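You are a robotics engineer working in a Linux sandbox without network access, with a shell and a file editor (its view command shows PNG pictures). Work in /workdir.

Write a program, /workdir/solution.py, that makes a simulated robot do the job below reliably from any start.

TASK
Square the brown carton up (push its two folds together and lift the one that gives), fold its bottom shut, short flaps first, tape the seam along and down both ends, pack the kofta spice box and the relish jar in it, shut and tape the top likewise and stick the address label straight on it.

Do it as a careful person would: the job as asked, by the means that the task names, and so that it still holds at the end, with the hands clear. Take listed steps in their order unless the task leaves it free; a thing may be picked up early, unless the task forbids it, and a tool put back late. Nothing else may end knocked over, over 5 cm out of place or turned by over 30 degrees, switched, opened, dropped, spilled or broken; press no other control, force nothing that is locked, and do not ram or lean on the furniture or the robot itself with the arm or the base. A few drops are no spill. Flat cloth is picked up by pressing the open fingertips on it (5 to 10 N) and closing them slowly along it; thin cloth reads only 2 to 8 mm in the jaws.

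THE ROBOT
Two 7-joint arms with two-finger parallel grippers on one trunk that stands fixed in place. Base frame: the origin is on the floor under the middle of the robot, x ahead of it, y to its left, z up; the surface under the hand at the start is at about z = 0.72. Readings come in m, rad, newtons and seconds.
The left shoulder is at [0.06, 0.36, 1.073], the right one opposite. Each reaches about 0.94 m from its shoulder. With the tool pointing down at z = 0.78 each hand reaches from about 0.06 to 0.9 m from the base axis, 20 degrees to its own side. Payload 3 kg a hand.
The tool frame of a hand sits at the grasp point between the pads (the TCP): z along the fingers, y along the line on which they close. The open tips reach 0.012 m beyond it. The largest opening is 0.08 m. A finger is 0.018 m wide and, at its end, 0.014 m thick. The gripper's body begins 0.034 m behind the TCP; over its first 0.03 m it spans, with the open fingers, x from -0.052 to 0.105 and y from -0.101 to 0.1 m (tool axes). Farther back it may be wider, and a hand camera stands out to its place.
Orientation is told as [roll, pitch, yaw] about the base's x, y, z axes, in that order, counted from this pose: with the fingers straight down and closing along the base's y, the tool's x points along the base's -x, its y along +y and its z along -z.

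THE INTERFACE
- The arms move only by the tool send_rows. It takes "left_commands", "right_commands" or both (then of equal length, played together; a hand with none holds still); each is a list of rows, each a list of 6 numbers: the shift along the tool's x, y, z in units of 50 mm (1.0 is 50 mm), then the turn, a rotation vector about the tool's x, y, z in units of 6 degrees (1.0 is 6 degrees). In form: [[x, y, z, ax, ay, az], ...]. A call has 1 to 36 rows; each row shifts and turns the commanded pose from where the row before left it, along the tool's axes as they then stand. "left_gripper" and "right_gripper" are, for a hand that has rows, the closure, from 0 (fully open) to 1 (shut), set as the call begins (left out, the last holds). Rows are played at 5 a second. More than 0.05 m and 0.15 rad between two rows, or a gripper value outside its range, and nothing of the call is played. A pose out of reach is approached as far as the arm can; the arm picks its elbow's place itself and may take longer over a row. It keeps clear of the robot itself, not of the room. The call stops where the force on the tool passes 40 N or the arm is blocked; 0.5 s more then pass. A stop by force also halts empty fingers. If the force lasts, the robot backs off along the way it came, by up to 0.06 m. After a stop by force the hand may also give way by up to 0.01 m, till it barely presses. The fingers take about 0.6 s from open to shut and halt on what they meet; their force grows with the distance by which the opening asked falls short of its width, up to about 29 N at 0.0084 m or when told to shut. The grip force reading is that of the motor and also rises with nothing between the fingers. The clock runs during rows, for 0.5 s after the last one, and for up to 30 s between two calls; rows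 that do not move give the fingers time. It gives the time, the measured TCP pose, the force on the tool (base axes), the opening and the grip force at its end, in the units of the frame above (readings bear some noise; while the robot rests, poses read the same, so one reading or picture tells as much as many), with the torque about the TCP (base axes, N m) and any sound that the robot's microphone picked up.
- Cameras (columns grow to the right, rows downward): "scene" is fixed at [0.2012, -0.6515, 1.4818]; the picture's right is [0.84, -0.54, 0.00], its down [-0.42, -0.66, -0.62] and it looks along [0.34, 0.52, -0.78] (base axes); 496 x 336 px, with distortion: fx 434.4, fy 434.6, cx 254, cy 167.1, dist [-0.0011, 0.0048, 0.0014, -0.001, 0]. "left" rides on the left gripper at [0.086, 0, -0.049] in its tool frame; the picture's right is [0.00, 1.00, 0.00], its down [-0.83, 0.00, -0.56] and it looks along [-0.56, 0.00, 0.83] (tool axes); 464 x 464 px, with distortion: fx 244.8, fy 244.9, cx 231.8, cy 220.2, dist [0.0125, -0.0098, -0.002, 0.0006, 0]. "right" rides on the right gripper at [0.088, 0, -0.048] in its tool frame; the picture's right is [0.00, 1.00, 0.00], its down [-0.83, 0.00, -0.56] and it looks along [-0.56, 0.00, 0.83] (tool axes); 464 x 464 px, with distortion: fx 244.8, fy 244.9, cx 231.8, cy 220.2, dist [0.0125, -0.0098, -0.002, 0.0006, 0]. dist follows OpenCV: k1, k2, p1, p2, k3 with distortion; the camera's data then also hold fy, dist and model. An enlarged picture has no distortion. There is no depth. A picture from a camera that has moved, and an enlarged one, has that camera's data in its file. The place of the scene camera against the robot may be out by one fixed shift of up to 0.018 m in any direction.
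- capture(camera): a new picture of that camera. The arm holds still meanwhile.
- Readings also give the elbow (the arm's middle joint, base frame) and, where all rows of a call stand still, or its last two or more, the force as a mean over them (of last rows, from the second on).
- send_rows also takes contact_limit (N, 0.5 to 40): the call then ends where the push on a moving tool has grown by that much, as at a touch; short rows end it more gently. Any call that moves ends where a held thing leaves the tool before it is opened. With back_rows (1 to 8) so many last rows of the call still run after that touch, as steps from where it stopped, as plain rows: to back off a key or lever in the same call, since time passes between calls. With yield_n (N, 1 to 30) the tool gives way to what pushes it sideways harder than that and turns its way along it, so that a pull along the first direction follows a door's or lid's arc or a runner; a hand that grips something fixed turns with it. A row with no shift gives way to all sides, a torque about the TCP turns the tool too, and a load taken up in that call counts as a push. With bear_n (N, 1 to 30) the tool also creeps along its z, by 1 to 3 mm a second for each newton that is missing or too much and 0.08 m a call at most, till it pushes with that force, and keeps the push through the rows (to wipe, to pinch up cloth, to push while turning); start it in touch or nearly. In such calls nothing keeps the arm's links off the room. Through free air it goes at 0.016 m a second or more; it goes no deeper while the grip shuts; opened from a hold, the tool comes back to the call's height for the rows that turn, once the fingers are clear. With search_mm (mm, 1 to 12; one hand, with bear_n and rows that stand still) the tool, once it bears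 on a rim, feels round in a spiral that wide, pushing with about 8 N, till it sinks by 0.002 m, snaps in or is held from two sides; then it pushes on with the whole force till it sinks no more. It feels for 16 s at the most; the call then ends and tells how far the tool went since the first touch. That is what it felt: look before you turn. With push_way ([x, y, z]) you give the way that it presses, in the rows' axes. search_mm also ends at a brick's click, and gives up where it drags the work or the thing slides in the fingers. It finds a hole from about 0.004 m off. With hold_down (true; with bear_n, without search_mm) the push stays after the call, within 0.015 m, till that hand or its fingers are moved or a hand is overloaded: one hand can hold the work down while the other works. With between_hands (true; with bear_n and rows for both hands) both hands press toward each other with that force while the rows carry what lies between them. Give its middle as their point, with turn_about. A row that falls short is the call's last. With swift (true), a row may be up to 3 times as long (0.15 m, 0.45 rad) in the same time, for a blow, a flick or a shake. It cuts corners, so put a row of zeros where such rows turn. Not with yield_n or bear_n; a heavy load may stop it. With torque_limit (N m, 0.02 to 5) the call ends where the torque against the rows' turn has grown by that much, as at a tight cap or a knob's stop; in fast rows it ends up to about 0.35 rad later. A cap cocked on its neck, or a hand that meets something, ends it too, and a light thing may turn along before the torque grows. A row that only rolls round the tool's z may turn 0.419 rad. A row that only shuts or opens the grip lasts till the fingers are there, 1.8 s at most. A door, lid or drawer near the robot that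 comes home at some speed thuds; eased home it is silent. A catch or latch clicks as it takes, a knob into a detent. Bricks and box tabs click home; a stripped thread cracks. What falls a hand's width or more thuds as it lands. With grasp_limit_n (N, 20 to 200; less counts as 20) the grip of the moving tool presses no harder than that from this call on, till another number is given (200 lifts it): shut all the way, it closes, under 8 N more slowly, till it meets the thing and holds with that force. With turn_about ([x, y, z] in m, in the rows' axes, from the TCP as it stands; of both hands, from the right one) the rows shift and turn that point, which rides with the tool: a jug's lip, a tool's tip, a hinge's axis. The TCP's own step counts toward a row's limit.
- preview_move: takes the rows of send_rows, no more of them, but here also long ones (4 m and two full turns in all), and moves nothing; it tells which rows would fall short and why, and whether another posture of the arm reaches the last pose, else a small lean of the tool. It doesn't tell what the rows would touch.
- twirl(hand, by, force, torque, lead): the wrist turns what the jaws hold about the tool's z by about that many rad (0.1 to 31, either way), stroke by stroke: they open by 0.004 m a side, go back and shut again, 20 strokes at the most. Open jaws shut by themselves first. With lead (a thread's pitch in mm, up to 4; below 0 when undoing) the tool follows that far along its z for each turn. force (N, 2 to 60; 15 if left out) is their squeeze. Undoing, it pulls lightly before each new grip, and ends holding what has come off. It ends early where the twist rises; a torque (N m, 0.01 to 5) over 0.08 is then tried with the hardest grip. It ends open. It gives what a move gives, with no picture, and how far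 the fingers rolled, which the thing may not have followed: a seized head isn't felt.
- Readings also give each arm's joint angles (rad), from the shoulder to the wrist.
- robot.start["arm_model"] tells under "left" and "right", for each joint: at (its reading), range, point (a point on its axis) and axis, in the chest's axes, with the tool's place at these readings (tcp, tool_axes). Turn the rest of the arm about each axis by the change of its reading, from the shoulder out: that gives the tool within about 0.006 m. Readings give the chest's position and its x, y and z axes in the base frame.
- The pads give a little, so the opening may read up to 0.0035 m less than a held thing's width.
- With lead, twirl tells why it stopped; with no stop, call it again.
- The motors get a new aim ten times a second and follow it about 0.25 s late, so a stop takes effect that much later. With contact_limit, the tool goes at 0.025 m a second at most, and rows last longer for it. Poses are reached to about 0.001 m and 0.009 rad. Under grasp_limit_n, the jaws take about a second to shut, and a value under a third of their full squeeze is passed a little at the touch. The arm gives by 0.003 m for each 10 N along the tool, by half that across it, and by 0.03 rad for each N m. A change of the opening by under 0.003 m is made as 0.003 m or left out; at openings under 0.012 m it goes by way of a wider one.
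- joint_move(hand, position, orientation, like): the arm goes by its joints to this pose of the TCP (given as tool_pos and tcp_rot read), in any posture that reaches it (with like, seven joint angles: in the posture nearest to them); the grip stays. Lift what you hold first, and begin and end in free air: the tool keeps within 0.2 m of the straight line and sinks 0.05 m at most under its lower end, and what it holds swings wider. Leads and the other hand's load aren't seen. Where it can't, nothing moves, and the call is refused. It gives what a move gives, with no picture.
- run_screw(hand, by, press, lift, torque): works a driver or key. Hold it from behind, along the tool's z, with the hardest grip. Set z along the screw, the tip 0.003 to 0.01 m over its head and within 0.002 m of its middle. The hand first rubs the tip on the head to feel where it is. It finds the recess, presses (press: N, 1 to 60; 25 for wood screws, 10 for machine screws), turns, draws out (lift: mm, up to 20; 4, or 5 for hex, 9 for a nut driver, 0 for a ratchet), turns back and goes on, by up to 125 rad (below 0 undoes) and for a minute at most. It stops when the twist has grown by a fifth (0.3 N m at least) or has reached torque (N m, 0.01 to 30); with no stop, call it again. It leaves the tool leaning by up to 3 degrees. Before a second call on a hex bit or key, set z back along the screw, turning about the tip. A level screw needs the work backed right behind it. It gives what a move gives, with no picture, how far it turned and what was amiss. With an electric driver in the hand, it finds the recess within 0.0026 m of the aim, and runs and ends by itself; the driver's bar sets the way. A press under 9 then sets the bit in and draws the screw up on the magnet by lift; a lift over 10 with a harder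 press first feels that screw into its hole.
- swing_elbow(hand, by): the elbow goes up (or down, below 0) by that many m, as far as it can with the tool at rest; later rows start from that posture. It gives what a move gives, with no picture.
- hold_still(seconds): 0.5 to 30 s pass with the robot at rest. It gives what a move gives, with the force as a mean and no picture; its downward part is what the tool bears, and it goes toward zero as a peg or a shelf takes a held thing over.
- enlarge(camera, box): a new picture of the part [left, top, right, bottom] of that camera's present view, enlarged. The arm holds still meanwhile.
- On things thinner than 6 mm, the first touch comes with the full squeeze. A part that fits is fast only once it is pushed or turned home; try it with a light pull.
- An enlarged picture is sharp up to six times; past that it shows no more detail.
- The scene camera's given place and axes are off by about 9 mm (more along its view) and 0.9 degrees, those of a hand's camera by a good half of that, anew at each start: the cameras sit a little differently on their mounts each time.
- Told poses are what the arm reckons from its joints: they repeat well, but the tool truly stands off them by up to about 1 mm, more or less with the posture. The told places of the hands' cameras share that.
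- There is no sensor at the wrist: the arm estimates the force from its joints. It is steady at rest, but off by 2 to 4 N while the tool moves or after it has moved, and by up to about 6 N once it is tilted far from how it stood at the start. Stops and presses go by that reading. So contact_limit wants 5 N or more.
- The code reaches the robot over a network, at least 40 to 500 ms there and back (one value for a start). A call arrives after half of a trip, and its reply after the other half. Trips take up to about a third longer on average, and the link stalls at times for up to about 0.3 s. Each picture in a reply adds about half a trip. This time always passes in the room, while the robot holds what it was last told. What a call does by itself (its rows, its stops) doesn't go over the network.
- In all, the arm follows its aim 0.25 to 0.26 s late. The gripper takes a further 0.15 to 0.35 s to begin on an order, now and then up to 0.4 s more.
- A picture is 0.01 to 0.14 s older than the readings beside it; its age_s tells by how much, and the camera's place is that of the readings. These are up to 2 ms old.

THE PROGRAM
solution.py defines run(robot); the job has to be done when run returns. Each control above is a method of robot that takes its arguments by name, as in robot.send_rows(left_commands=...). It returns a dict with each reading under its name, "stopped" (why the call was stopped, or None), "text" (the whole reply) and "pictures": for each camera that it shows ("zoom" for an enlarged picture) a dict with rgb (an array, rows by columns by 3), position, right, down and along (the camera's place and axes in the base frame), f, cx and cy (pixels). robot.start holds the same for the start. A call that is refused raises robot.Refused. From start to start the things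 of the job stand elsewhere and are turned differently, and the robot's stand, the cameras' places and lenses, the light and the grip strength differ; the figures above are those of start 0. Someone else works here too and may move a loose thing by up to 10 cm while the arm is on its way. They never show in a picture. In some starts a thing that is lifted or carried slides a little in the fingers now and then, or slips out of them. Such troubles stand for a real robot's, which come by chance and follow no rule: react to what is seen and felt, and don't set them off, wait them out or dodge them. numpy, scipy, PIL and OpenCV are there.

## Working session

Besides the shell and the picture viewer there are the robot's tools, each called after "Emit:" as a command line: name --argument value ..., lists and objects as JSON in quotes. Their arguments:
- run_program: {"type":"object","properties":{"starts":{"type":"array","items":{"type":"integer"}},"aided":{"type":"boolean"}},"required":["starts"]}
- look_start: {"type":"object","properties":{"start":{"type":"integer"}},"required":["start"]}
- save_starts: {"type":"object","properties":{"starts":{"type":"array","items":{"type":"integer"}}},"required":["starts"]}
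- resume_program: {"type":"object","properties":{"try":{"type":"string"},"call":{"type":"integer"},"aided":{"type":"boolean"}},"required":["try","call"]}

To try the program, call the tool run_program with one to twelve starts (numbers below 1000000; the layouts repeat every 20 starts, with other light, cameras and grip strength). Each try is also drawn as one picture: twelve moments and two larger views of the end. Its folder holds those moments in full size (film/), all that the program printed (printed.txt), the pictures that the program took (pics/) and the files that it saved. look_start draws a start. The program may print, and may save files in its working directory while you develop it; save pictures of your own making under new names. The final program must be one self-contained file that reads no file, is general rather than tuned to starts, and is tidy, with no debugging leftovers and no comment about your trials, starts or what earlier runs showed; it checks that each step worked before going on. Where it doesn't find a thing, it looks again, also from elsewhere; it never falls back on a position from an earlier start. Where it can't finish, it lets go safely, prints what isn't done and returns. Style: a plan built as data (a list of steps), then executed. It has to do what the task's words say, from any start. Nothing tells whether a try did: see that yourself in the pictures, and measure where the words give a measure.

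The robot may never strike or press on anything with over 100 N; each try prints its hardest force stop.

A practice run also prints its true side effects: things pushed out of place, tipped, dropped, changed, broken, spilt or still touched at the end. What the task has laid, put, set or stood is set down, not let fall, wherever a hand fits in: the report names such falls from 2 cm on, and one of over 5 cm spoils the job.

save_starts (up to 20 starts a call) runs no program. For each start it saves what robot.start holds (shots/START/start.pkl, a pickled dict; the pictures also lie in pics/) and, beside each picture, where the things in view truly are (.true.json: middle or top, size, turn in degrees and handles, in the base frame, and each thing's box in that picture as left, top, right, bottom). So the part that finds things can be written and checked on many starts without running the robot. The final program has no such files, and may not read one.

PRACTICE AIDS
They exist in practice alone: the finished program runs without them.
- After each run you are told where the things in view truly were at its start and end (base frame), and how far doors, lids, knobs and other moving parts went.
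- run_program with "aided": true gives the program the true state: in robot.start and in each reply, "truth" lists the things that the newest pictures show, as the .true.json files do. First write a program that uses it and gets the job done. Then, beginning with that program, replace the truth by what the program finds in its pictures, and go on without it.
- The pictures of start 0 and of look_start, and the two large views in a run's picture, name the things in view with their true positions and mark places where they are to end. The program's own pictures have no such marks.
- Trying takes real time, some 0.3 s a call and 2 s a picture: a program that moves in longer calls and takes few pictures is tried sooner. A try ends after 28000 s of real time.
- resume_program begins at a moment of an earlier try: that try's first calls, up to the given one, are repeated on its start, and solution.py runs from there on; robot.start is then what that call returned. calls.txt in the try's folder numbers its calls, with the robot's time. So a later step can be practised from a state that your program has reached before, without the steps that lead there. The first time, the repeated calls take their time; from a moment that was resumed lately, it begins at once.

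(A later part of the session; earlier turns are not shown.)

```bash
cd /workdir/dev && ls && wc -l src/* && cat tail.py && cat build.py && cat lg.sh && cat sm.py
```

```text
base.py
build.py
c2.py
coll.py
dry.py
e1.py
e10.py
e11.py
e12.py
e13.py
e14.py
e15.py
e16.py
e17.py
e18.py
e19.py
e2.py
e20.py
e21.py
e22.py
e23.py
e24.py
e25.py
e26.py
e27.py
e28.py
e29.py
e3.py
e30.py
e31.py
e32.py
e33.py
e34.py
e35.py
e36.py
e37.py
e38.py
e39.py
e4.py
e40.py
e41.py
e42.py
e43.py
e44.py
e45.py
e5.py
e6.py
e7.py
e8.py
e9.py
ed.py
ext.py
k1.py
k10.py
k11.py
k2.py
k3.py
k4.py
k5.py
k6.py
k7.py
k8.py
k9.py
kin.py
lay.py
lays.py
lg.sh
lib.py
mont.py
o2.py
ortho.py
sm.py
src
sub.py
t1.py
t2.py
t_flap.py
tail.py
v1.py
v2.py
v3.py
v4.py
v5.py
v6.py
  188 src/a_geom.py
  239 src/c_view.py
  235 src/d_things.py
  119 src/e_arms.py
  221 src/f_poses.py
  153 src/h_scene.py
  156 src/j_room.py
  122 src/k_erect.py
  154 src/m_close.py
   78 src/p_pack.py
   98 src/y_plan.py
 1763 total

# ======== development tail
import os, sys, pickle, time, base64, traceback
np.set_printoptions(precision=4, suppress=True, linewidth=200)
TRUTH={}; _log=open('log.txt','w'); _st=dict(calls=CALL0,pic=0,job=None,step=0)
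def log(*a): print(*a,file=_log,flush=True)
def _r(v,k=1,f='.0f'): return ' '.join('?' if x is None else format(x*k,f) for x in v)
def tcarton(full=False):
    T=TRUTH; c=T.get('brown carton')
    if not c: return ''
    f=lambda n: T.get('brown carton '+n,{}).get('now'); S=('left','right','front','back')
    w=f('left wall') or f('right wall')
    r=f"c {_r(c['centre'],1000)} y{c['yaw']:.0f} t{c['tilt']} w{_r([w])} b {_r([f(s+' bottom flap') for s in S])} t {_r([f(s+' top flap') for s in S])}".replace(' -0 ',' 0 ').replace(' -0 ',' 0 ').replace('b 90 90 90 90 ','')
    if r==_st.get('tc') and not full: return '='
    _st['tc']=r; return r
def _where():
    out=[]; f=sys._getframe(2)
    while f and f.f_code.co_name not in ('perform','_perform'):
        if f.f_code.co_name not in ('follow','go','go_both','fly','fly_both','picture','look','_look','look_from','<listcomp>','<dictcomp>') : out.append(f'{f.f_code.co_name}:{f.f_lineno}')
        f=f.f_back
    return '<'.join(out[:2])
def swivel(h,o):
    R_=Rotation.from_euler('xyz',o[h+'_tcp_rot']).as_matrix()@FINGERS_DOWN; a=unit(vec(*o[h+'_tool_pos'])-R_[:,2]*.21-SHOULDER[h]); side=unit(np.cross(Z,a)); up=np.cross(a,side); e=vec(*o[h+'_elbow'])-SHOULDER[h]
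    return np.degrees(np.arctan2(e@side*(1 if h=='left' else -1),e@up))
class Proxy:
    def __init__(s,robot): s._r=robot; s.start=robot.start; s.Refused=robot.Refused; s._note(robot.start)
    def _note(s,o):
        t=o.get('truth') or []
        for x in (t.get('things',[]) if isinstance(t,dict) else t): TRUTH[x['name']]=x
    def __getattr__(s,n):
        def call(**kw):
            o=getattr(s._r,n)(**kw); _st['calls']+=1; s._note(o); _st['last']=o
            if n not in ('capture','enlarge','preview_move'):
                m=f"{_st['calls']} {o['time']:.0f}s {_where()}"
                for h in HANDS:
                    if h+'_commands' in kw or kw.get('hand')==h:
                        q=vec(*o[h+'_joint angles']); lo,hi=JR[h]; g=np.minimum(q-lo,hi-q)
                        m+=f" |{h[0].upper()} {_r(o[h+'_tool_pos'],1000)} F {_r(o[h+'_wrist_force'])} w{o[h+'_width']*1000:.1f} e{swivel(h,o):.0f}"+(f" j{g.argmin()+1}:{g.min():.2f}" if g.min()<0.3 else '')+(f' tw{q[2]:.1f}' if abs(q[2])>.7 else '')
                m+=' | '+tcarton()+' '+' '.join(l for l in o['text'].split('\n') if l.startswith('heard') or 'out of reach' in l)+(' STOP '+o['stopped'][:90] if o['stopped'] else '')
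                J=_st['job']; H=J and J.held
                if H and H[0]!='carton':
                    g=TRUTH.get({'jar':'relish jar','box':'kofta spice box','gun':'red tape gun'}[H[0]]); h=H[1]
                    if g and g is not _st.get('lastg'):
                        _st['lastg']=g; R_=Rotation.from_euler('xyz',o[h+'_tcp_rot']).as_matrix()@FINGERS_DOWN; d=R_.T@(vec(*g['centre'])-o[h+'_tool_pos'])
                        if np.abs(d-_st.get('inhand',9)).max()>0.0025: m+=f" inhand {_r(d,1000)} t{g.get('tilt')}"; _st['inhand']=d
                for n_ in ('kofta spice box','relish jar','red tape gun','address label','label feeder','leaflet'):
                    g=TRUTH.get(n_)
                    if g:
                        k_=n_.split()[-1]; now=vec(*g['centre']); old=_st.get(k_)
                        if old is not None and np.linalg.norm(now-old)>0.004 and not (H and H[0]==k_): m+=f" *{k_} {_r(now,1000)} y{g['yaw']:.0f} t{g.get('tilt')}"
                        _st[k_]=now
                log(m+(' TEXT '+o['text'][:400].replace('\n',' / ') if n=='joint_move' else ''))
            return o
        return call
_lo=vec(-2.86,-1.73,-2.86,0.105,-2.86,-0.576,-3.648); JR=JOINT_RANGES
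_look0=Job.look; VIEWS=[]
def _look(job,hand):
    v=_look0(job,hand); _st['pic']+=1; name=f"v{_st['calls']:03d}{hand[0]}"
    if SAVE_VIEWS:
        p=dict(_st['last']['pictures'][hand]); p['rgb']=cv2.imencode('.png',p['rgb'])[1]
        pickle.dump(dict(p=p,T=dict(TRUTH),mount=job.mounts[hand],grey=v.grey,free=np.packbits(v.free),pose={h:tuple(job.arms.pose(h)) for h in HANDS},where=_where()),open(name+'.pkl','wb'))
    log('   look',name,_where()); return v
Job.look=_look
_fit0=fit_outline
def fit_outline(*a,**k):
    v,f=_fit0(*a,**k); w=_where()
    if not w.startswith(('find','refined','<genexpr>')): log('   fit',w,np.round(v,4),f'{f:.2f}')
    return v,f
def _plain(x):
    if isinstance(x,Place): return ('Place',tuple(x))
    if isinstance(x,Pose): return ('Pose',tuple(x))
    if isinstance(x,Block): return ('Block',tuple(x))
    if isinstance(x,list): return [_plain(v) for v in x]
    if isinstance(x,tuple): return ('tuple',[_plain(v) for v in x])
    if isinstance(x,dict): return {k:_plain(v) for k,v in x.items()}
    return x
def _rich(x):
    if isinstance(x,tuple) and len(x)==2 and isinstance(x[0],str): return tuple(_rich(x[1])) if x[0]=='tuple' else {'Place':Place,'Pose':Pose,'Block':Block}[x[0]](*x[1])
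    if isinstance(x,list): return [_rich(v) for v in x]
    if isinstance(x,dict): return {k:_rich(v) for k,v in x.items()}
    return x
def true_place(name):
    n,d={'carton':('brown carton',0),'label':('address label',90),'jar':('relish jar',0),'box':('kofta spice box',0),'gun':('red tape gun',0),'leaflet':('leaflet',90)}.get(name,('',0))
    if n not in TRUTH: return None
    g=TRUTH[n]; p=Place(*g['centre'][:2],g['yaw']+d)
    if name=='carton' and g['centre'][2]>0.76:
        w=TRUTH.get(n+' left wall',TRUTH.get(n+' right wall',{})).get('now',90); s=1 if g['centre'][2]>0.81 else -1
        return p.shifted(0.075*cos(w),s*(0.0018+0.075*sin(w)))
    return p.shifted(-0.0965) if name=='leaflet' else p
def errs(job):
    s=''
    for name,p in job.places.items():
        t=true_place(name)
        if t is None: s+=f' {name}=({p.x:.3f},{p.y:.3f},{p.yaw:.0f})'; continue
        d=p.axes.T@(p.at()-t.at())*1000; s+=f' {name}=({p.x:.3f},{p.y:.3f},{p.yaw:.0f})[{d[0]:.0f},{d[1]:.0f}'+('' if name=='jar' else f',{wrap(p.yaw-t.yaw,180):.0f}')+']'
    return s
_perform0=perform
def _perform(job,step):
    k=FULL.index(step)
    _st['job']=job; t0=time.process_time(); log(f"== {k} {step.name} (call {_st['calls']})")
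    pickle.dump((_st['calls'],_plain(dict({a:b for a,b in job.__dict__.items() if a!='arms'},aim=job.arms.aim))),open(f'state{k}.pkl' if not os.path.exists(f'state{k}.pkl') else f'state{k}_{_st["calls"]}.pkl','wb'))
    if k>=UPTO: raise Trouble('end of the practice')
    def action(job):
        try: return step.action(job)
        except Exception as e:
            log('!! TROUBLE',repr(e)[:200],traceback.extract_tb(e.__traceback__)[-1].lineno)
            if not isinstance(e,Trouble): log(traceback.format_exc())
            raise
    try: _perform0(job,step._replace(action=action))
    finally:
        if AIDED_LOOK and TRUTH: job.arms.robot.capture(camera='scene')
        log(f'   cpu {time.process_time()-t0:.0f}s',errs(job),f'sh {job.shear:.0f} fl',_r(job.flaps),'|',tcarton(True)); pickle.dump(TRUTH,open(f'truth{k}.pkl','wb'))
perform=_perform; FULL=list(PLAN)
if STATE:
    _init0=Job.__init__
    def _init(job,robot):
        _init0(job,robot); st=_rich(pickle.loads(base64.b64decode(STATE))); job.arms.aim=st.pop('aim'); job.__dict__.update(st)
    Job.__init__=_init
    PLAN=[s_._replace(done=lambda job,d=s_.done: _st['job'] is None or d(job)) if k_<FIRST else s_ for k_,s_ in enumerate(PLAN)]; FULL=PLAN
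_run0=run; _print=print
def run(robot):
    globals()['print']=lambda *a,**k: _print(*a,**k) if k else _print(' '.join(map(str,a))[:110])
    try: _run0(Proxy(robot))
    except Exception as e: _print('CRASH',repr(e)[:150]); log(traceback.format_exc())
_grip0=measure_gun_grip
def measure_gun_grip(job):
    if TRUTH: job.arms.robot.capture(camera='scene')
    g=TRUTH.get('red tape gun'); P=job.arms.pose('right')
    if g: log('   gun in hand',_r(P.R.T@(vec(*g['centre'])-P.p),1000,'.1f'),'yaw',g['yaw'],'tilt',g.get('tilt'))
    return _grip0(job)
_tape0=tape_shows
def tape_shows(*a):
    r=_tape0(*a); log('   tape_shows',r); return r
_area0=changed_area
def changed_area(*a):
    r=_area0(*a); log(f'   changed area {r*1e4:.1f} cm2'); return r
"""build.py final | build.py [upto] [try step]"""
import sys,glob,pickle,base64,numpy as np
src=''.join(open(f).read().rstrip('\n')+'\n\n' for f in sorted(glob.glob('/workdir/dev/src/[a-y]_*.py'))).rstrip('\n')+'\n'
a=sys.argv[1:]
if a[:1]!=['final']:
    upto=int(a[0]) if a else 99; first=0; state=''; call=0
    if len(a)>1:
        first=int(a[2]); call,st=pickle.load(open(f'/workdir/runs/{a[1]}/state{first}.pkl','rb')); state=base64.b64encode(pickle.dumps(st)).decode()
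        print('resume',a[1],'call',call)
    m=pickle.load(open('/workdir/shots/1/start.pkl','rb'))['arm_model']
    jr={h:np.array(m[h]['range']).T.tolist() for h in ('left','right')}
    src+=f"\nUPTO={upto}; FIRST={first}; CALL0={call}; STATE={state!r}; SAVE_VIEWS=True; AIDED_LOOK=True; JOINT_RANGES={jr}\n"+open('/workdir/dev/tail.py').read()
    import os
    if os.path.exists('/workdir/dev/extra.py'): src+=open('/workdir/dev/extra.py').read()
compile(src,'solution.py','exec'); open('/workdir/solution.py','w').write(src); print(len(src.split('\n')),'lines')
#!/bin/bash
# lg.sh [dir-pattern] [from step] [to step]
cd /workdir/runs; d=$(ls -d ${1:-}*_start* 2>/dev/null | tail -1); [ -d "$1" ] && d=$1; echo $d
awk -v a=${2:-0} -v b=${3:-99} '/^== /{k=$2} k>=a&&k<=b' $d/log.txt | grep -v -E "^ +look|watch:|^[0-9]+ [0-9]+s rise:" | sed -E 's/<action:[0-9]+//; s/ -0( |$)/ 0\1/g; s/ -0( |$)/ 0\1/g; s/ (label|gun|leaflet)=\([^)]*\)(\[[^]]*\])?//g' | cut -c1-${W:-210}
"""sm.py RUN [-v]: one paragraph per start of a batch"""
import sys,glob,re,os
pat=sys.argv[1] if len(sys.argv)>1 and sys.argv[1][0]!='-' else sorted(os.path.basename(d)[:3] for d in glob.glob('/workdir/runs/*_start*'))[-1]
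for d in sorted(glob.glob(f'/workdir/runs/{pat}_start*'),key=lambda d:int(d.split('start')[1])):
    if not os.path.exists(d+'/log.txt'): print(d,'no log'); continue
    L=open(d+'/log.txt').read().split('\n'); k=-1; out=[]; jm={}; fm={}; st=''; ends={}
    for l in L:
        if l.startswith('== '): k=int(l.split()[1])
        m=re.match(r'(\d+) (\d+)s (\S*)',l); w=m and m.group(3).split('<')[0]
        if m:
            for h,f,j in re.findall(r'\|([LR]) \S+ \S+ \S+ F (\S+ \S+ \S+) w\S+ e\S+( j\d:\S+)?',l):
                if j and float(j.split(':')[1])<.04: jm[(k,h,j[1:3])]=w
                F=sum(float(x)**2 for x in f.split())**.5
                if F>(36 if k==3 else 26): fm[(k,h)]=max(fm.get((k,h),(0,)),(round(F),w))
            if 'STOP' in l and 'as much as was' not in l: out.append(f'{k}/{m.group(1)} {w} STOP '+l.split('hand): ')[-1][:45])
            if 'reach' in l: out.append(f'{k}/{m.group(1)} {w} reach')
            if 'thud' in l: out.append(f'{k}/{m.group(1)} {w} thud')
            for s in re.findall(r'\*(\w+) (\S+ \S+ \S+ y\S+ t\S+)',l):
                if not (s[0] in('jar','box') and k>(10 if s[0]=='box' else 11) or s[0]=='label' and k==18): out.append(f'{k}/{m.group(1)} {w} *{s[0]} {s[1]}')
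        if l.startswith('!!'): out.append(f'{k} '+l[12:110])
        if l.startswith('   cpu'): ends[k]=l.split('| ')[-1]
    print(os.path.basename(d),'last',k,'|',ends.get(max(ends),'') if ends else '')
    if '-v' in sys.argv: print('    '+' / '.join(f"{a}:{re.sub(r'^c \S+ \S+ \S+ y\S+ t\S+ ','',b)}" for a,b in ends.items() if a in (3,4,5,7,8,10,13,14,15,16,17)))
    for o in out[:14]: print('    ',o)
    if jm or fm: print('     limits',' '.join(f'{a}{b}{c}@{w}' for (a,b,c),w in jm.items()),'forces',' '.join(f'{a}{b}{v[0]}@{v[1]}' for (a,b),v in fm.items()))
```

```bash
cd /workdir/dev && cat src/a_* src/b_* src/e_* src/f_*
```

```text
"""Erect a flat carton, tape its bottom, pack it, tape its top and label it, with two arms.

The hand cameras find everything; the job is the list PLAN at the end of this file.
Lengths are in metres, angles in degrees, all in the base frame.
"""
from collections import Counter
from contextlib import suppress
from functools import lru_cache, partial
from itertools import product
from typing import Callable, NamedTuple

import cv2
import numpy as np
from scipy.ndimage import gaussian_filter1d, map_coordinates
from scipy.optimize import least_squares
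from scipy.spatial.transform import Rotation

# ---------------------------------------------------------------- dimensions

TABLE = 0.72
LENGTH, WIDTH, HEIGHT, FLAP, CARD = 0.22, 0.15, 0.101, 0.076, 0.0035   # carton, inside
SIDE, END = WIDTH / 2 + CARD, LENGTH / 2 + CARD          # outer faces, from the middle
SIDE_HINGE, END_HINGE = SIDE - CARD / 2, END - CARD / 2
SHORT_DROP = 0.004                                       # short flaps hinge lower than long ones
RIM_INVERTED = TABLE + FLAP + HEIGHT                     # upper hinges when it stands on its flaps
RIM_UPRIGHT = TABLE + HEIGHT + 0.0015
FLOOR = 0.0045                                           # the long flaps, between the short ones
JAR_RADIUS, JAR_HEIGHT = 0.026, 0.064
BOX_SIZE = np.array([0.085, 0.045, 0.040])
THICKNESS = {"jar": 2 * JAR_RADIUS, "box": BOX_SIZE[1], "gun": 0.0225}     # between the jaws
OPENING = {"jar": 0.072, "box": 0.063, "gun": 0.056, "carton": 0.032}
LABEL_LENGTH, LABEL_WIDTH, LABEL_Z = 0.114, 0.076, TABLE + 0.075
LABEL_ACROSS = 0.034                                     # its place on the lid, as on the leaflet
TIP = 0.012                                              # fingertips beyond the TCP
SHOULDER = {"left": np.array([0.06, 0.36, 1.073]), "right": np.array([0.06, -0.36, 1.073])}
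HANDS = ("left", "right")


class Trouble(Exception):
    """Something did not go as planned."""


def require(condition, complaint):
    if not condition:
        raise Trouble(complaint)


# ---------------------------------------------------------------- geometry

X, Y, Z = np.eye(3)
FINGERS_DOWN = np.diag([-1.0, 1.0, -1.0])


def vec(*values):
    return np.array(values, float)


def unit(v):
    return v / np.linalg.norm(v)


def sin(angle):
    return np.sin(np.radians(angle))


def cos(angle):
    return np.cos(np.radians(angle))


def turn(axis, angle):
    return Rotation.from_rotvec(unit(axis) * np.radians(angle)).as_matrix()


def heading(yaw):
    return vec(cos(yaw), sin(yaw), 0)


def yaw_of(way):
    return np.degrees(np.arctan2(way[1], way[0]))


def wrap(angle, period=360):
    return (angle + period / 2) % period - period / 2


class Pose(NamedTuple):
    """Place and axes of a tool."""
    p: np.ndarray
    R: np.ndarray

    def moved(self, shift):
        return Pose(self.p + shift, self.R)

    def raised(self, rise):
        return self.moved(Z * rise)

    def at_height(self, z):
        return self.raised(z - self.p[2])


class Place(NamedTuple):
    """Where a thing stands on the table; `along` is its long axis."""
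    x: float
    y: float
    yaw: float = 0.0

    @property
    def along(self):
        return heading(self.yaw)

    @property
    def across(self):
        return heading(self.yaw + 90)

    @property
    def axes(self):
        return np.column_stack([self.along, self.across, Z])

    def at(self, along=0.0, across=0.0, z=TABLE):
        return vec(self.x, self.y, z) + self.along * along + self.across * across

    def shifted(self, along, across=0.0, yaw=0.0):
        return Place(*self.at(along, across)[:2], self.yaw + yaw)

    def distance(self, other):
        return np.hypot(self.x - other.x, self.y - other.y)


def hand_axes(camera_way, lean_way=None, lean=0.0):
    """Tool axes: fingers down and the camera towards camera_way, then leaned towards lean_way."""
    upright = np.column_stack([camera_way, np.cross(-Z, camera_way), -Z])
    return turn(np.cross(Z, camera_way if lean_way is None else lean_way), lean) @ upright


def tip_at(point, R):
    """The pose that has the middle of the fingertips' end face at the point."""
    return Pose(point - R[:, 2] * TIP, R)


def touching(point, normal, R):
    """The pose in which the leading edge of the shut fingertips touches a surface at the point."""
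    lead = np.clip(8 * (R.T @ -normal)[:2], -1, 1) * (0.009, 0.014)
    return Pose(point - R @ vec(*lead, TIP), R)


def flap_ways(out, angle):
    """Direction from the hinge to the edge, and the outer normal, of a flap folded in by the angle."""
    return Z * cos(angle) - out * sin(angle), out * cos(angle) + Z * sin(angle)


class Block(NamedTuple):
    """A box in space."""
    centre: np.ndarray
    axes: np.ndarray
    half: np.ndarray

    @classmethod
    def spanning(cls, origin, axes, *ranges):
        low, high = np.array(ranges, float).T
        return cls(origin + axes @ (low + high) / 2, axes, (high - low) / 2)

    @classmethod
    def standing(cls, place, *ranges):
        return cls.spanning(place.at(), place.axes, *ranges)

    def distance(self, points):
        beyond = np.abs((points - self.centre) @ self.axes) - self.half
        return np.linalg.norm(np.maximum(beyond, 0), axis=-1) + np.minimum(beyond.max(-1), 0)

    def points(self, spacing=0.016):
        lines = [np.linspace(-h, h, int(np.ceil(2 * h / spacing)) + 1) for h in self.half]
        grid = np.stack(np.meshgrid(*lines), -1).reshape(-1, 3)
        return self.centre + grid[np.isclose(np.abs(grid), self.half).any(1)] @ self.axes.T

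    def faces(self):
        u, v, w = (self.axes * self.half).T
        return [quad(self.centre + s * c - a - b, 2 * a, 2 * b)
                for a, b, c in ((u, v, w), (v, w, u), (w, u, v)) for s in (-1, 1)]


def quad(corner, one, other):
    return np.array([corner, corner + one, corner + one + other, corner + other])


def disc(centre, radius, corners=20):
    angles = np.arange(corners) * 360 / corners
    return centre + radius * np.column_stack([cos(angles), sin(angles), 0 * angles])


# ---------------------------------------------------------------- the arms

CAMERA = Pose(vec(0.087, 0, -0.0485), turn(Y, -34.26) @ turn(Z, 90))      # in tool axes


def viewpoint(eye, target, yaw):
    """The hand pose that puts its camera at the eye, looking at the target."""
    along = unit(target - eye)
    right = unit(heading(yaw + 90) - along * (heading(yaw + 90) @ along))
    R = np.column_stack([right, np.cross(along, right), along]) @ CAMERA.R.T
    return Pose(eye - R @ CAMERA.p, R)


def twist_and_lean(hand, pose):
    """A pose's yaw, counted within the wrist's range, and the lean that comes on top of it."""
    axis = np.cross(-Z, pose.R[:, 2])
    lean = axis * np.arctan2(np.linalg.norm(axis), -pose.R[2, 2]) / max(np.linalg.norm(axis), 1e-9)
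    middle = yaw_of(pose.p - SHOULDER[hand]) + (45 if hand == "right" else -45)
    yaw = middle + wrap(yaw_of(-Rotation.from_rotvec(-lean).apply(pose.R[:, 0])) - middle)
    return yaw, turn(Z, -yaw) @ lean


def glide(hand, start, end, count=8):
    """Poses from start to end that turn the wrist the way round that it can go."""
    (yaw0, lean0), (yaw1, lean1) = twist_and_lean(hand, start), twist_and_lean(hand, end)
    return [Pose(start.p + (end.p - start.p) * t, turn(Z, yaw0 + (yaw1 - yaw0) * t)
                 @ Rotation.from_rotvec(lean0 + (lean1 - lean0) * t).as_matrix() @ FINGERS_DOWN)
            for t in np.arange(1, count + 1) / count]


class Arms:
    """Sends the hands along poses and keeps their latest readings."""

    def __init__(self, robot):
        self.robot, self.reply, self.heard = robot, robot.start, ""
        self.aim = {hand: self.pose(hand) for hand in HANDS}

    def pose(self, hand):
        R = Rotation.from_euler("xyz", self.reply[hand + "_tcp_rot"]).as_matrix() @ FINGERS_DOWN
        return Pose(vec(*self.reply[hand + "_tool_pos"]), R)

    def force(self, hand):
        return vec(*self.reply[hand + "_wrist_force"])

    def width(self, hand):
        return self.reply[hand + "_width"]

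    def order(self, control, **arguments):
        try:
            self.reply = getattr(self.robot, control)(**arguments)
        except self.robot.Refused as refusal:
            self.aim = {hand: self.pose(hand) for hand in HANDS}
            raise Trouble(str(refusal)) from None

    def rows_for(self, paths, step, spin):
        rows = {hand: [] for hand in paths}
        for ends in zip(*paths.values()):
            legs = [(end.p - self.aim[hand].p, Rotation.from_matrix(self.aim[hand].R.T @ end.R).as_rotvec(degrees=True))
                    for hand, end in zip(paths, ends)]
            count = int(max(max(np.linalg.norm(shift) / step, np.linalg.norm(twist) / spin) for shift, twist in legs)) + 1
            for hand, end, (shift, twist) in zip(paths, ends, legs):
                for k in range(count):
                    R = self.aim[hand].R @ Rotation.from_rotvec(twist * k / count, degrees=True).as_matrix()
                    rows[hand].append(np.concatenate([R.T @ shift / 0.05, twist / 6]) / count)
                self.aim[hand] = end
        return rows

    def follow(self, paths, grips, step=0.048, spin=8.4, rest=0, **options):
        """Plays the hands' paths together. True if a touch that was asked for ended them."""
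        rows = {hand: np.array(own + [np.zeros(6)] * rest) for hand, own in self.rows_for(paths, step, spin).items()}
        options.update({hand + "_gripper": grip for hand, grip in zip(paths, grips) if grip is not None})
        for first in range(0, max(map(len, rows.values())), 36):
            self.order("send_rows", **{hand + "_commands": own[first:first + 36].tolist() for hand, own in rows.items()}, **options)
            lines = self.reply["text"].splitlines()
            self.heard += " ".join(line for line in lines if line.startswith("heard"))
            fault = self.reply["stopped"] or next((line for line in lines if "out of reach" in line), None)
            if fault:
                self.aim.update({hand: self.pose(hand) for hand in paths})
                if "as much as was asked" in fault:
                    return True
                raise Trouble(fault)
        return False

    def go(self, hand, *poses, grip=None, **options):
        return self.follow({hand: poses or [self.aim[hand]]}, [grip], **options)

    def go_both(self, *pairs, grips=(None, None), **options):
        """Each pair is a pose for the left hand and one for the right; None keeps a hand where it is."""
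        paths = {hand: [self.aim[hand]] for hand in HANDS}
        for pair in pairs:
            for hand, pose in zip(HANDS, pair):
                paths[hand].append(paths[hand][-1] if pose is None else pose)
        return self.follow({hand: path[1:] for hand, path in paths.items()}, grips, **options)

    def fly(self, hand, pose, *then, **options):
        return self.go(hand, *glide(hand, self.aim[hand], pose), *then, **options)

    def fly_both(self, pair, *then, **options):
        glides = [glide(hand, self.aim[hand], pose) for hand, pose in zip(HANDS, pair)]
        return self.go_both(*zip(*glides), *then, **options)

    def rise(self, *hands, height=1.03, **options):
        """Takes the hands (or both) straight up to the height, if they are under it."""
        low = [hand for hand in hands or HANDS if self.aim[hand].p[2] < height - 0.001]
        if low:
            self.follow({hand: [self.aim[hand].at_height(height)] for hand in low}, (), **options)

    def twist(self, hand):
        """How far the upper arm is twisted, which happens bit by bit as the hand travels."""
        return abs(np.degrees(self.reply[hand + "_joint angles"][2]))

    def take_posture(self, hand, joints):
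        angles = Rotation.from_matrix(self.aim[hand].R @ FINGERS_DOWN).as_euler("xyz")
        self.order("joint_move", hand=hand, position=self.aim[hand].p.tolist(), orientation=angles.tolist(), like=joints)
        self.aim[hand] = self.pose(hand)

    def picture(self, hand):
        return self.robot.capture(camera=hand)["pictures"][hand]

# ---------------------------------------------------------------- where the hands go

DRIFT = 0.068                                                    # how far the carton slides while it is squared
GUN_GRIP = Pose(vec(-0.032, -0.0172, -0.003), FINGERS_DOWN)      # the hand, in the gun's axes


def pitched(way, pitch):
    """Tool axes with the fingers pointing that way and down by the pitch, one above the other."""
    return hand_axes(np.cross(Z, way), -way, 90 - pitch)


def squaring(base, angle, push, lift=0.0):
    """The fingertips at the two folds of the carton, which lies on a wall at `base` and is opened by the angle."""
    behind = CARD * sin(angle)
    if angle > 45:                                               # the rising wall must miss the left gripper
        behind = max(behind, 0.038 + CARD * sin(angle) - (0.059 - CARD * cos(angle)) * cos(angle) / sin(angle))
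    low = np.interp(angle, (15, 30, 50), (0.003, 0.0045, 0.006))
    left = base.at(push - LENGTH / 2 - behind, 0, TABLE + low)
    right = base.at(LENGTH / 2 + WIDTH * cos(angle) - push, 0, TABLE + CARD + WIDTH * sin(angle) + lift)
    return [Pose(point - R @ vec(-0.009, 0, TIP), R)
            for point, R in ((left, hand_axes(-base.along, lean=5)), (right, hand_axes(base.along, lean=4)))]


def drifted(flat, angle):
    """The carton is slid to the right as it opens, so that it has room to lean over to the left."""
    return flat.shifted(np.interp(angle, (30, 50, 90), (0, 0.04, 0.085)))


def roof_pinch(lying, shear):
    """The left hand round the edge of the lying carton's uppermost bottom flap."""
    edge = lying.at(WIDTH * cos(shear), -HEIGHT / 2 - FLAP, TABLE + 1.5 * CARD + WIDTH * sin(shear))
    R = pitched(lying.across, 45)
    return Pose(edge + R @ vec(0, 0.011, 0.010), R)


def lifted_by_roof(pinch, lying):
    """The way up from there, on which the carton swings round to hang."""
    return [Pose(pinch.p + (Z + lying.across * 0.6) * rise, pitched(lying.across, pitch))
            for rise, pitch in ((0.08, 45), (0.12, 55), (0.15, 75), (0.15, 90))]


class Flap(NamedTuple):
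    """An upper flap: the middle of its hinge, the way out of the carton and how far it is folded in."""
    hinge: np.ndarray
    out: np.ndarray
    angle: float

    @classmethod
    def of(cls, carton, rim, which, angle=0.0):
        out, short = heading(carton.yaw + 90 * (which - 1)), which in (FAR_END, NEAR_END)
        return cls(carton.at(z=rim - SHORT_DROP * short) + out * (END_HINGE if short else SIDE_HINGE), out, angle)

    def pinch(self, camera_side):
        """The fingers round the middle of the flap's edge."""
        way, _ = flap_ways(self.out, self.angle)
        return Pose(self.hinge + way * (FLAP - 0.011), hand_axes(np.cross(self.out, Z) * camera_side, -self.out, self.angle))

    def on_edge(self, angle, R, push=0.0015):
        """The fingertips' end face on the flap's edge."""
        way, _ = flap_ways(self.out, angle)
        return tip_at(self.hinge + way * FLAP + self.out * CARD / 2 + R[:, 2] * push, R)

    def on_face(self, angle, radius, R, face=1, gap=0.0):
        """A fingertip on the flap's outer (1) or inner (-1) face."""
        way, normal = flap_ways(self.out, angle)
        return touching(self.hinge + way * radius + face * normal * (CARD / 2 + gap), face * normal, R)

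    def beside_edge(self, angle, gap=0.0):
        """The side of the upright fingers against the flap's edge."""
        way, _ = flap_ways(self.out, angle)
        return Pose(self.hinge + way * FLAP + self.out * (0.011 + gap), hand_axes(self.out))


def gun_on(carton, rim, along, up, pitch, grip=GUN_GRIP):
    """The right hand when the gun's roller is at that place over the seam, its handle raised by the pitch."""
    nose = carton.along * cos(pitch) - Z * sin(pitch)
    axes = np.column_stack([nose, np.cross(-carton.across, nose), -carton.across])
    return Pose(carton.at(along, 0, rim + up) + axes @ (grip.p - GUN_ROLLER), axes @ grip.R)


def astride_seam(carton, rim, along):
    """The left hand with one open finger on each long flap."""
    return Pose(carton.at(along, 0, rim + 0.006), hand_axes(carton.along * np.sign(along)))


def gun_blocks(hand, grip=GUN_GRIP):
    """The gun in the hand, as boxes."""
    axes = hand.R @ grip.R.T
    origin = hand.p - axes @ grip.p - axes @ (Z * GUN_Z)
    return [Block(origin + axes @ b.centre, axes @ b.axes, b.half) for b in blocks_of("gun", Place(0, 0))]


def skimming(start, end):
    """The way from one pose of the hand to another on which the gun stays just over the table."""
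    return [pose.raised(TABLE + 0.03 - min(block.points(1)[:, 2].min() for block in gun_blocks(pose)))
            for pose in glide("right", start, end)]


def squeezing(pivot, roll, push):
    """Both hands, nearly level, pressing on the long walls at the pivot (a place and its height)."""
    place, z = pivot
    up = turn(place.across, roll) @ Z
    poses = []
    for out, slant in ((place.across, 8 + roll / 6), (-place.across, 8)):
        fingers = -out * cos(slant) - up * sin(slant)
        camera = up * cos(slant) - out * sin(slant)
        R = np.column_stack([camera, np.cross(fingers, camera), fingers])
        poses.append(tip_at(place.at(z=z) + out * (SIDE - push + 0.009 * abs(sin(slant))), R))
    return poses


def quarter_turn(start, end, corner, push=0.006):
    """The squeezed carton turned by 90 degrees, its lowest edge (along, below the pivot) just over the table."""
    pairs = [squeezing(start, -90, push)]
    for angle in np.linspace(0, 90, 16):
        place = Place(*(vec(*start[0]) + (vec(*end[0]) - start[0]) * angle / 90))
        pairs.append(squeezing((place, TABLE + 0.01 + corner[0] * sin(angle) + corner[1] * cos(angle)), angle - 90, push))
    return pairs + [squeezing(end, 0, push)]


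def flip_turns(carton, goal):
    """Start, end and lowest edge of the two quarter turns that bring the inverted carton upright at the goal."""
    midway = goal._replace(yaw=min(goal.yaw, 12))
    return [((carton.shifted(-0.035), TABLE + 0.13), (midway.shifted(0.04), TABLE + END + 0.035), (END + 0.035, 0.13)),
            ((midway.shifted(0.002), TABLE + END + 0.02), (goal.shifted(0.02), TABLE + 0.087), (0.087, END + 0.02))]


def moving_grasps(name, place):
    """Ways to take a thing off the table, the plainest first."""
    if name == "gun":
        return [Pose(place.at(z=GUN_Z) + place.axes @ GUN_GRIP.p, place.axes @ GUN_GRIP.R)]
    if name == "jar":
        return [Pose(place.at(z=TABLE + 0.055), hand_axes(heading(yaw))) for yaw in range(0, 360, 20)]
    return [Pose(place.at(along * end, 0, TABLE + 0.037), hand_axes(place.along * end, lean=lean))
            for along, lean in ((0, 0), (-0.015, 0), (0.015, 0), (-0.02, -25), (0.02, 15)) for end in (1, -1)]


def packing_grasp(name, place, camera_way, floor=0.0):
    """The hand on the jar or the box, leaning so that it can reach the carton's floor."""
    ahead, z, lean = (0.0, 0.052, 34) if name == "jar" else (0.005, 0.033, 34)
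    return Pose(place.at(z=TABLE + floor + z) + camera_way * ahead, hand_axes(camera_way, lean=-lean))


def packing_grasps(name, place):
    ways = [heading(yaw) for yaw in range(0, 360, 20)] if name == "jar" else [place.along, -place.along]
    return [packing_grasp(name, place, way) for way in ways]


# ---------------------------------------------------------------- room to work in

@lru_cache
def hand_shape(opening):
    return np.concatenate([block.points() for block in hand_blocks(Pose(np.zeros(3), np.eye(3)), opening)])


def hand_points(poses, opening=0.0):
    return np.concatenate([pose.p + hand_shape(opening) @ pose.R.T for pose in poses])


def face_points(faces):
    u, v = np.reshape(np.meshgrid(*[np.linspace(0, 1, 14)] * 2), (2, -1, 1))
    return np.concatenate([face[0] + u * (face[1] - face[0]) + v * (face[3] - face[0]) for face in faces])


def underside(*clouds):
    """The lowest of the points over each bit of the table."""
    points = np.concatenate(clouds)
    points = points[np.argsort(points[:, 2])]
    _, first = np.unique(np.floor(points[:, :2] / 0.012) @ (1, 1000), return_index=True)
    return points[first]


def placed(points, place):
    return place.at(z=0) + points @ place.axes.T


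def clearance(points, blocks):
    """The least gap between the points and the blocks, up to 0.05."""
    low, high = points.min(0), points.max(0)
    near = [b for b in blocks if np.linalg.norm(b.centre - np.clip(b.centre, low, high)) < np.linalg.norm(b.half) + 0.05]
    return min([0.05] + [block.distance(points).min() for block in near])


def reach_margin(hand, poses):
    """How far the poses stay within the arm's reach and the wrist's turn; below zero where they don't."""
    margins = []
    for pose in poses:
        stretch = np.linalg.norm(pose.p - pose.R[:, 2] * 0.21 - SHOULDER[hand])
        twist = twist_and_lean(hand, pose)[0] - yaw_of(pose.p - SHOULDER[hand]) - (45 if hand == "right" else -45)
        margins += [stretch - 0.3, 0.775 - stretch, (155 - abs(twist)) / 1000]
    return min(margins)


def squaring_room():
    """What the hands and the carton sweep through while it is squared and stood up, in the flat carton's axes."""
    flat = Place(0, 0)
    lying = flat.shifted(DRIFT)
    pinch = roof_pinch(lying, 88)
    hands = [pose for angle in (2, 15, 30, 50, 90) for pose in squaring(drifted(flat, angle), angle, -0.01)]
    return underside(hand_points(hands + [pinch, pinch.moved(-Y * 0.045)], 0.056),
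                     face_points(lying_faces(flat) + lying_faces((*lying, 110)) + lying_faces((*lying, 137))))


def standing_room():
    return underside(face_points(standing_faces((0, 0, 0, 75, *OPEN), RIM_INVERTED)),
                     face_points(standing_faces((0, 0, -35, 90, *OPEN), RIM_INVERTED)))


def taping_extremes(carton, rim):
    return [gun_on(carton, rim, *way) for way in ((0.14, -0.06, 92), (-0.133, 0, 38), (-0.133, -0.06, 58))]


def working_room(yaw):
    """The same for all that is done to the carton at its working place, which has that yaw."""
    carton = Place(0, 0, yaw)
    hands = [pose for turning in flip_turns(carton, carton) for pair in quarter_turn(*turning, -0.015)[1::4] for pose in pair]
    guns = taping_extremes(carton, RIM_UPRIGHT)
    return underside(hand_points(hands, 0.048), hand_points(guns, 0.022),
                     face_points(standing_faces((*carton, 90, *OPEN), RIM_INVERTED)),
                     *[block.points() for pose in guns for block in gun_blocks(pose)])cat: 'src/b_*': No such file or directory
```

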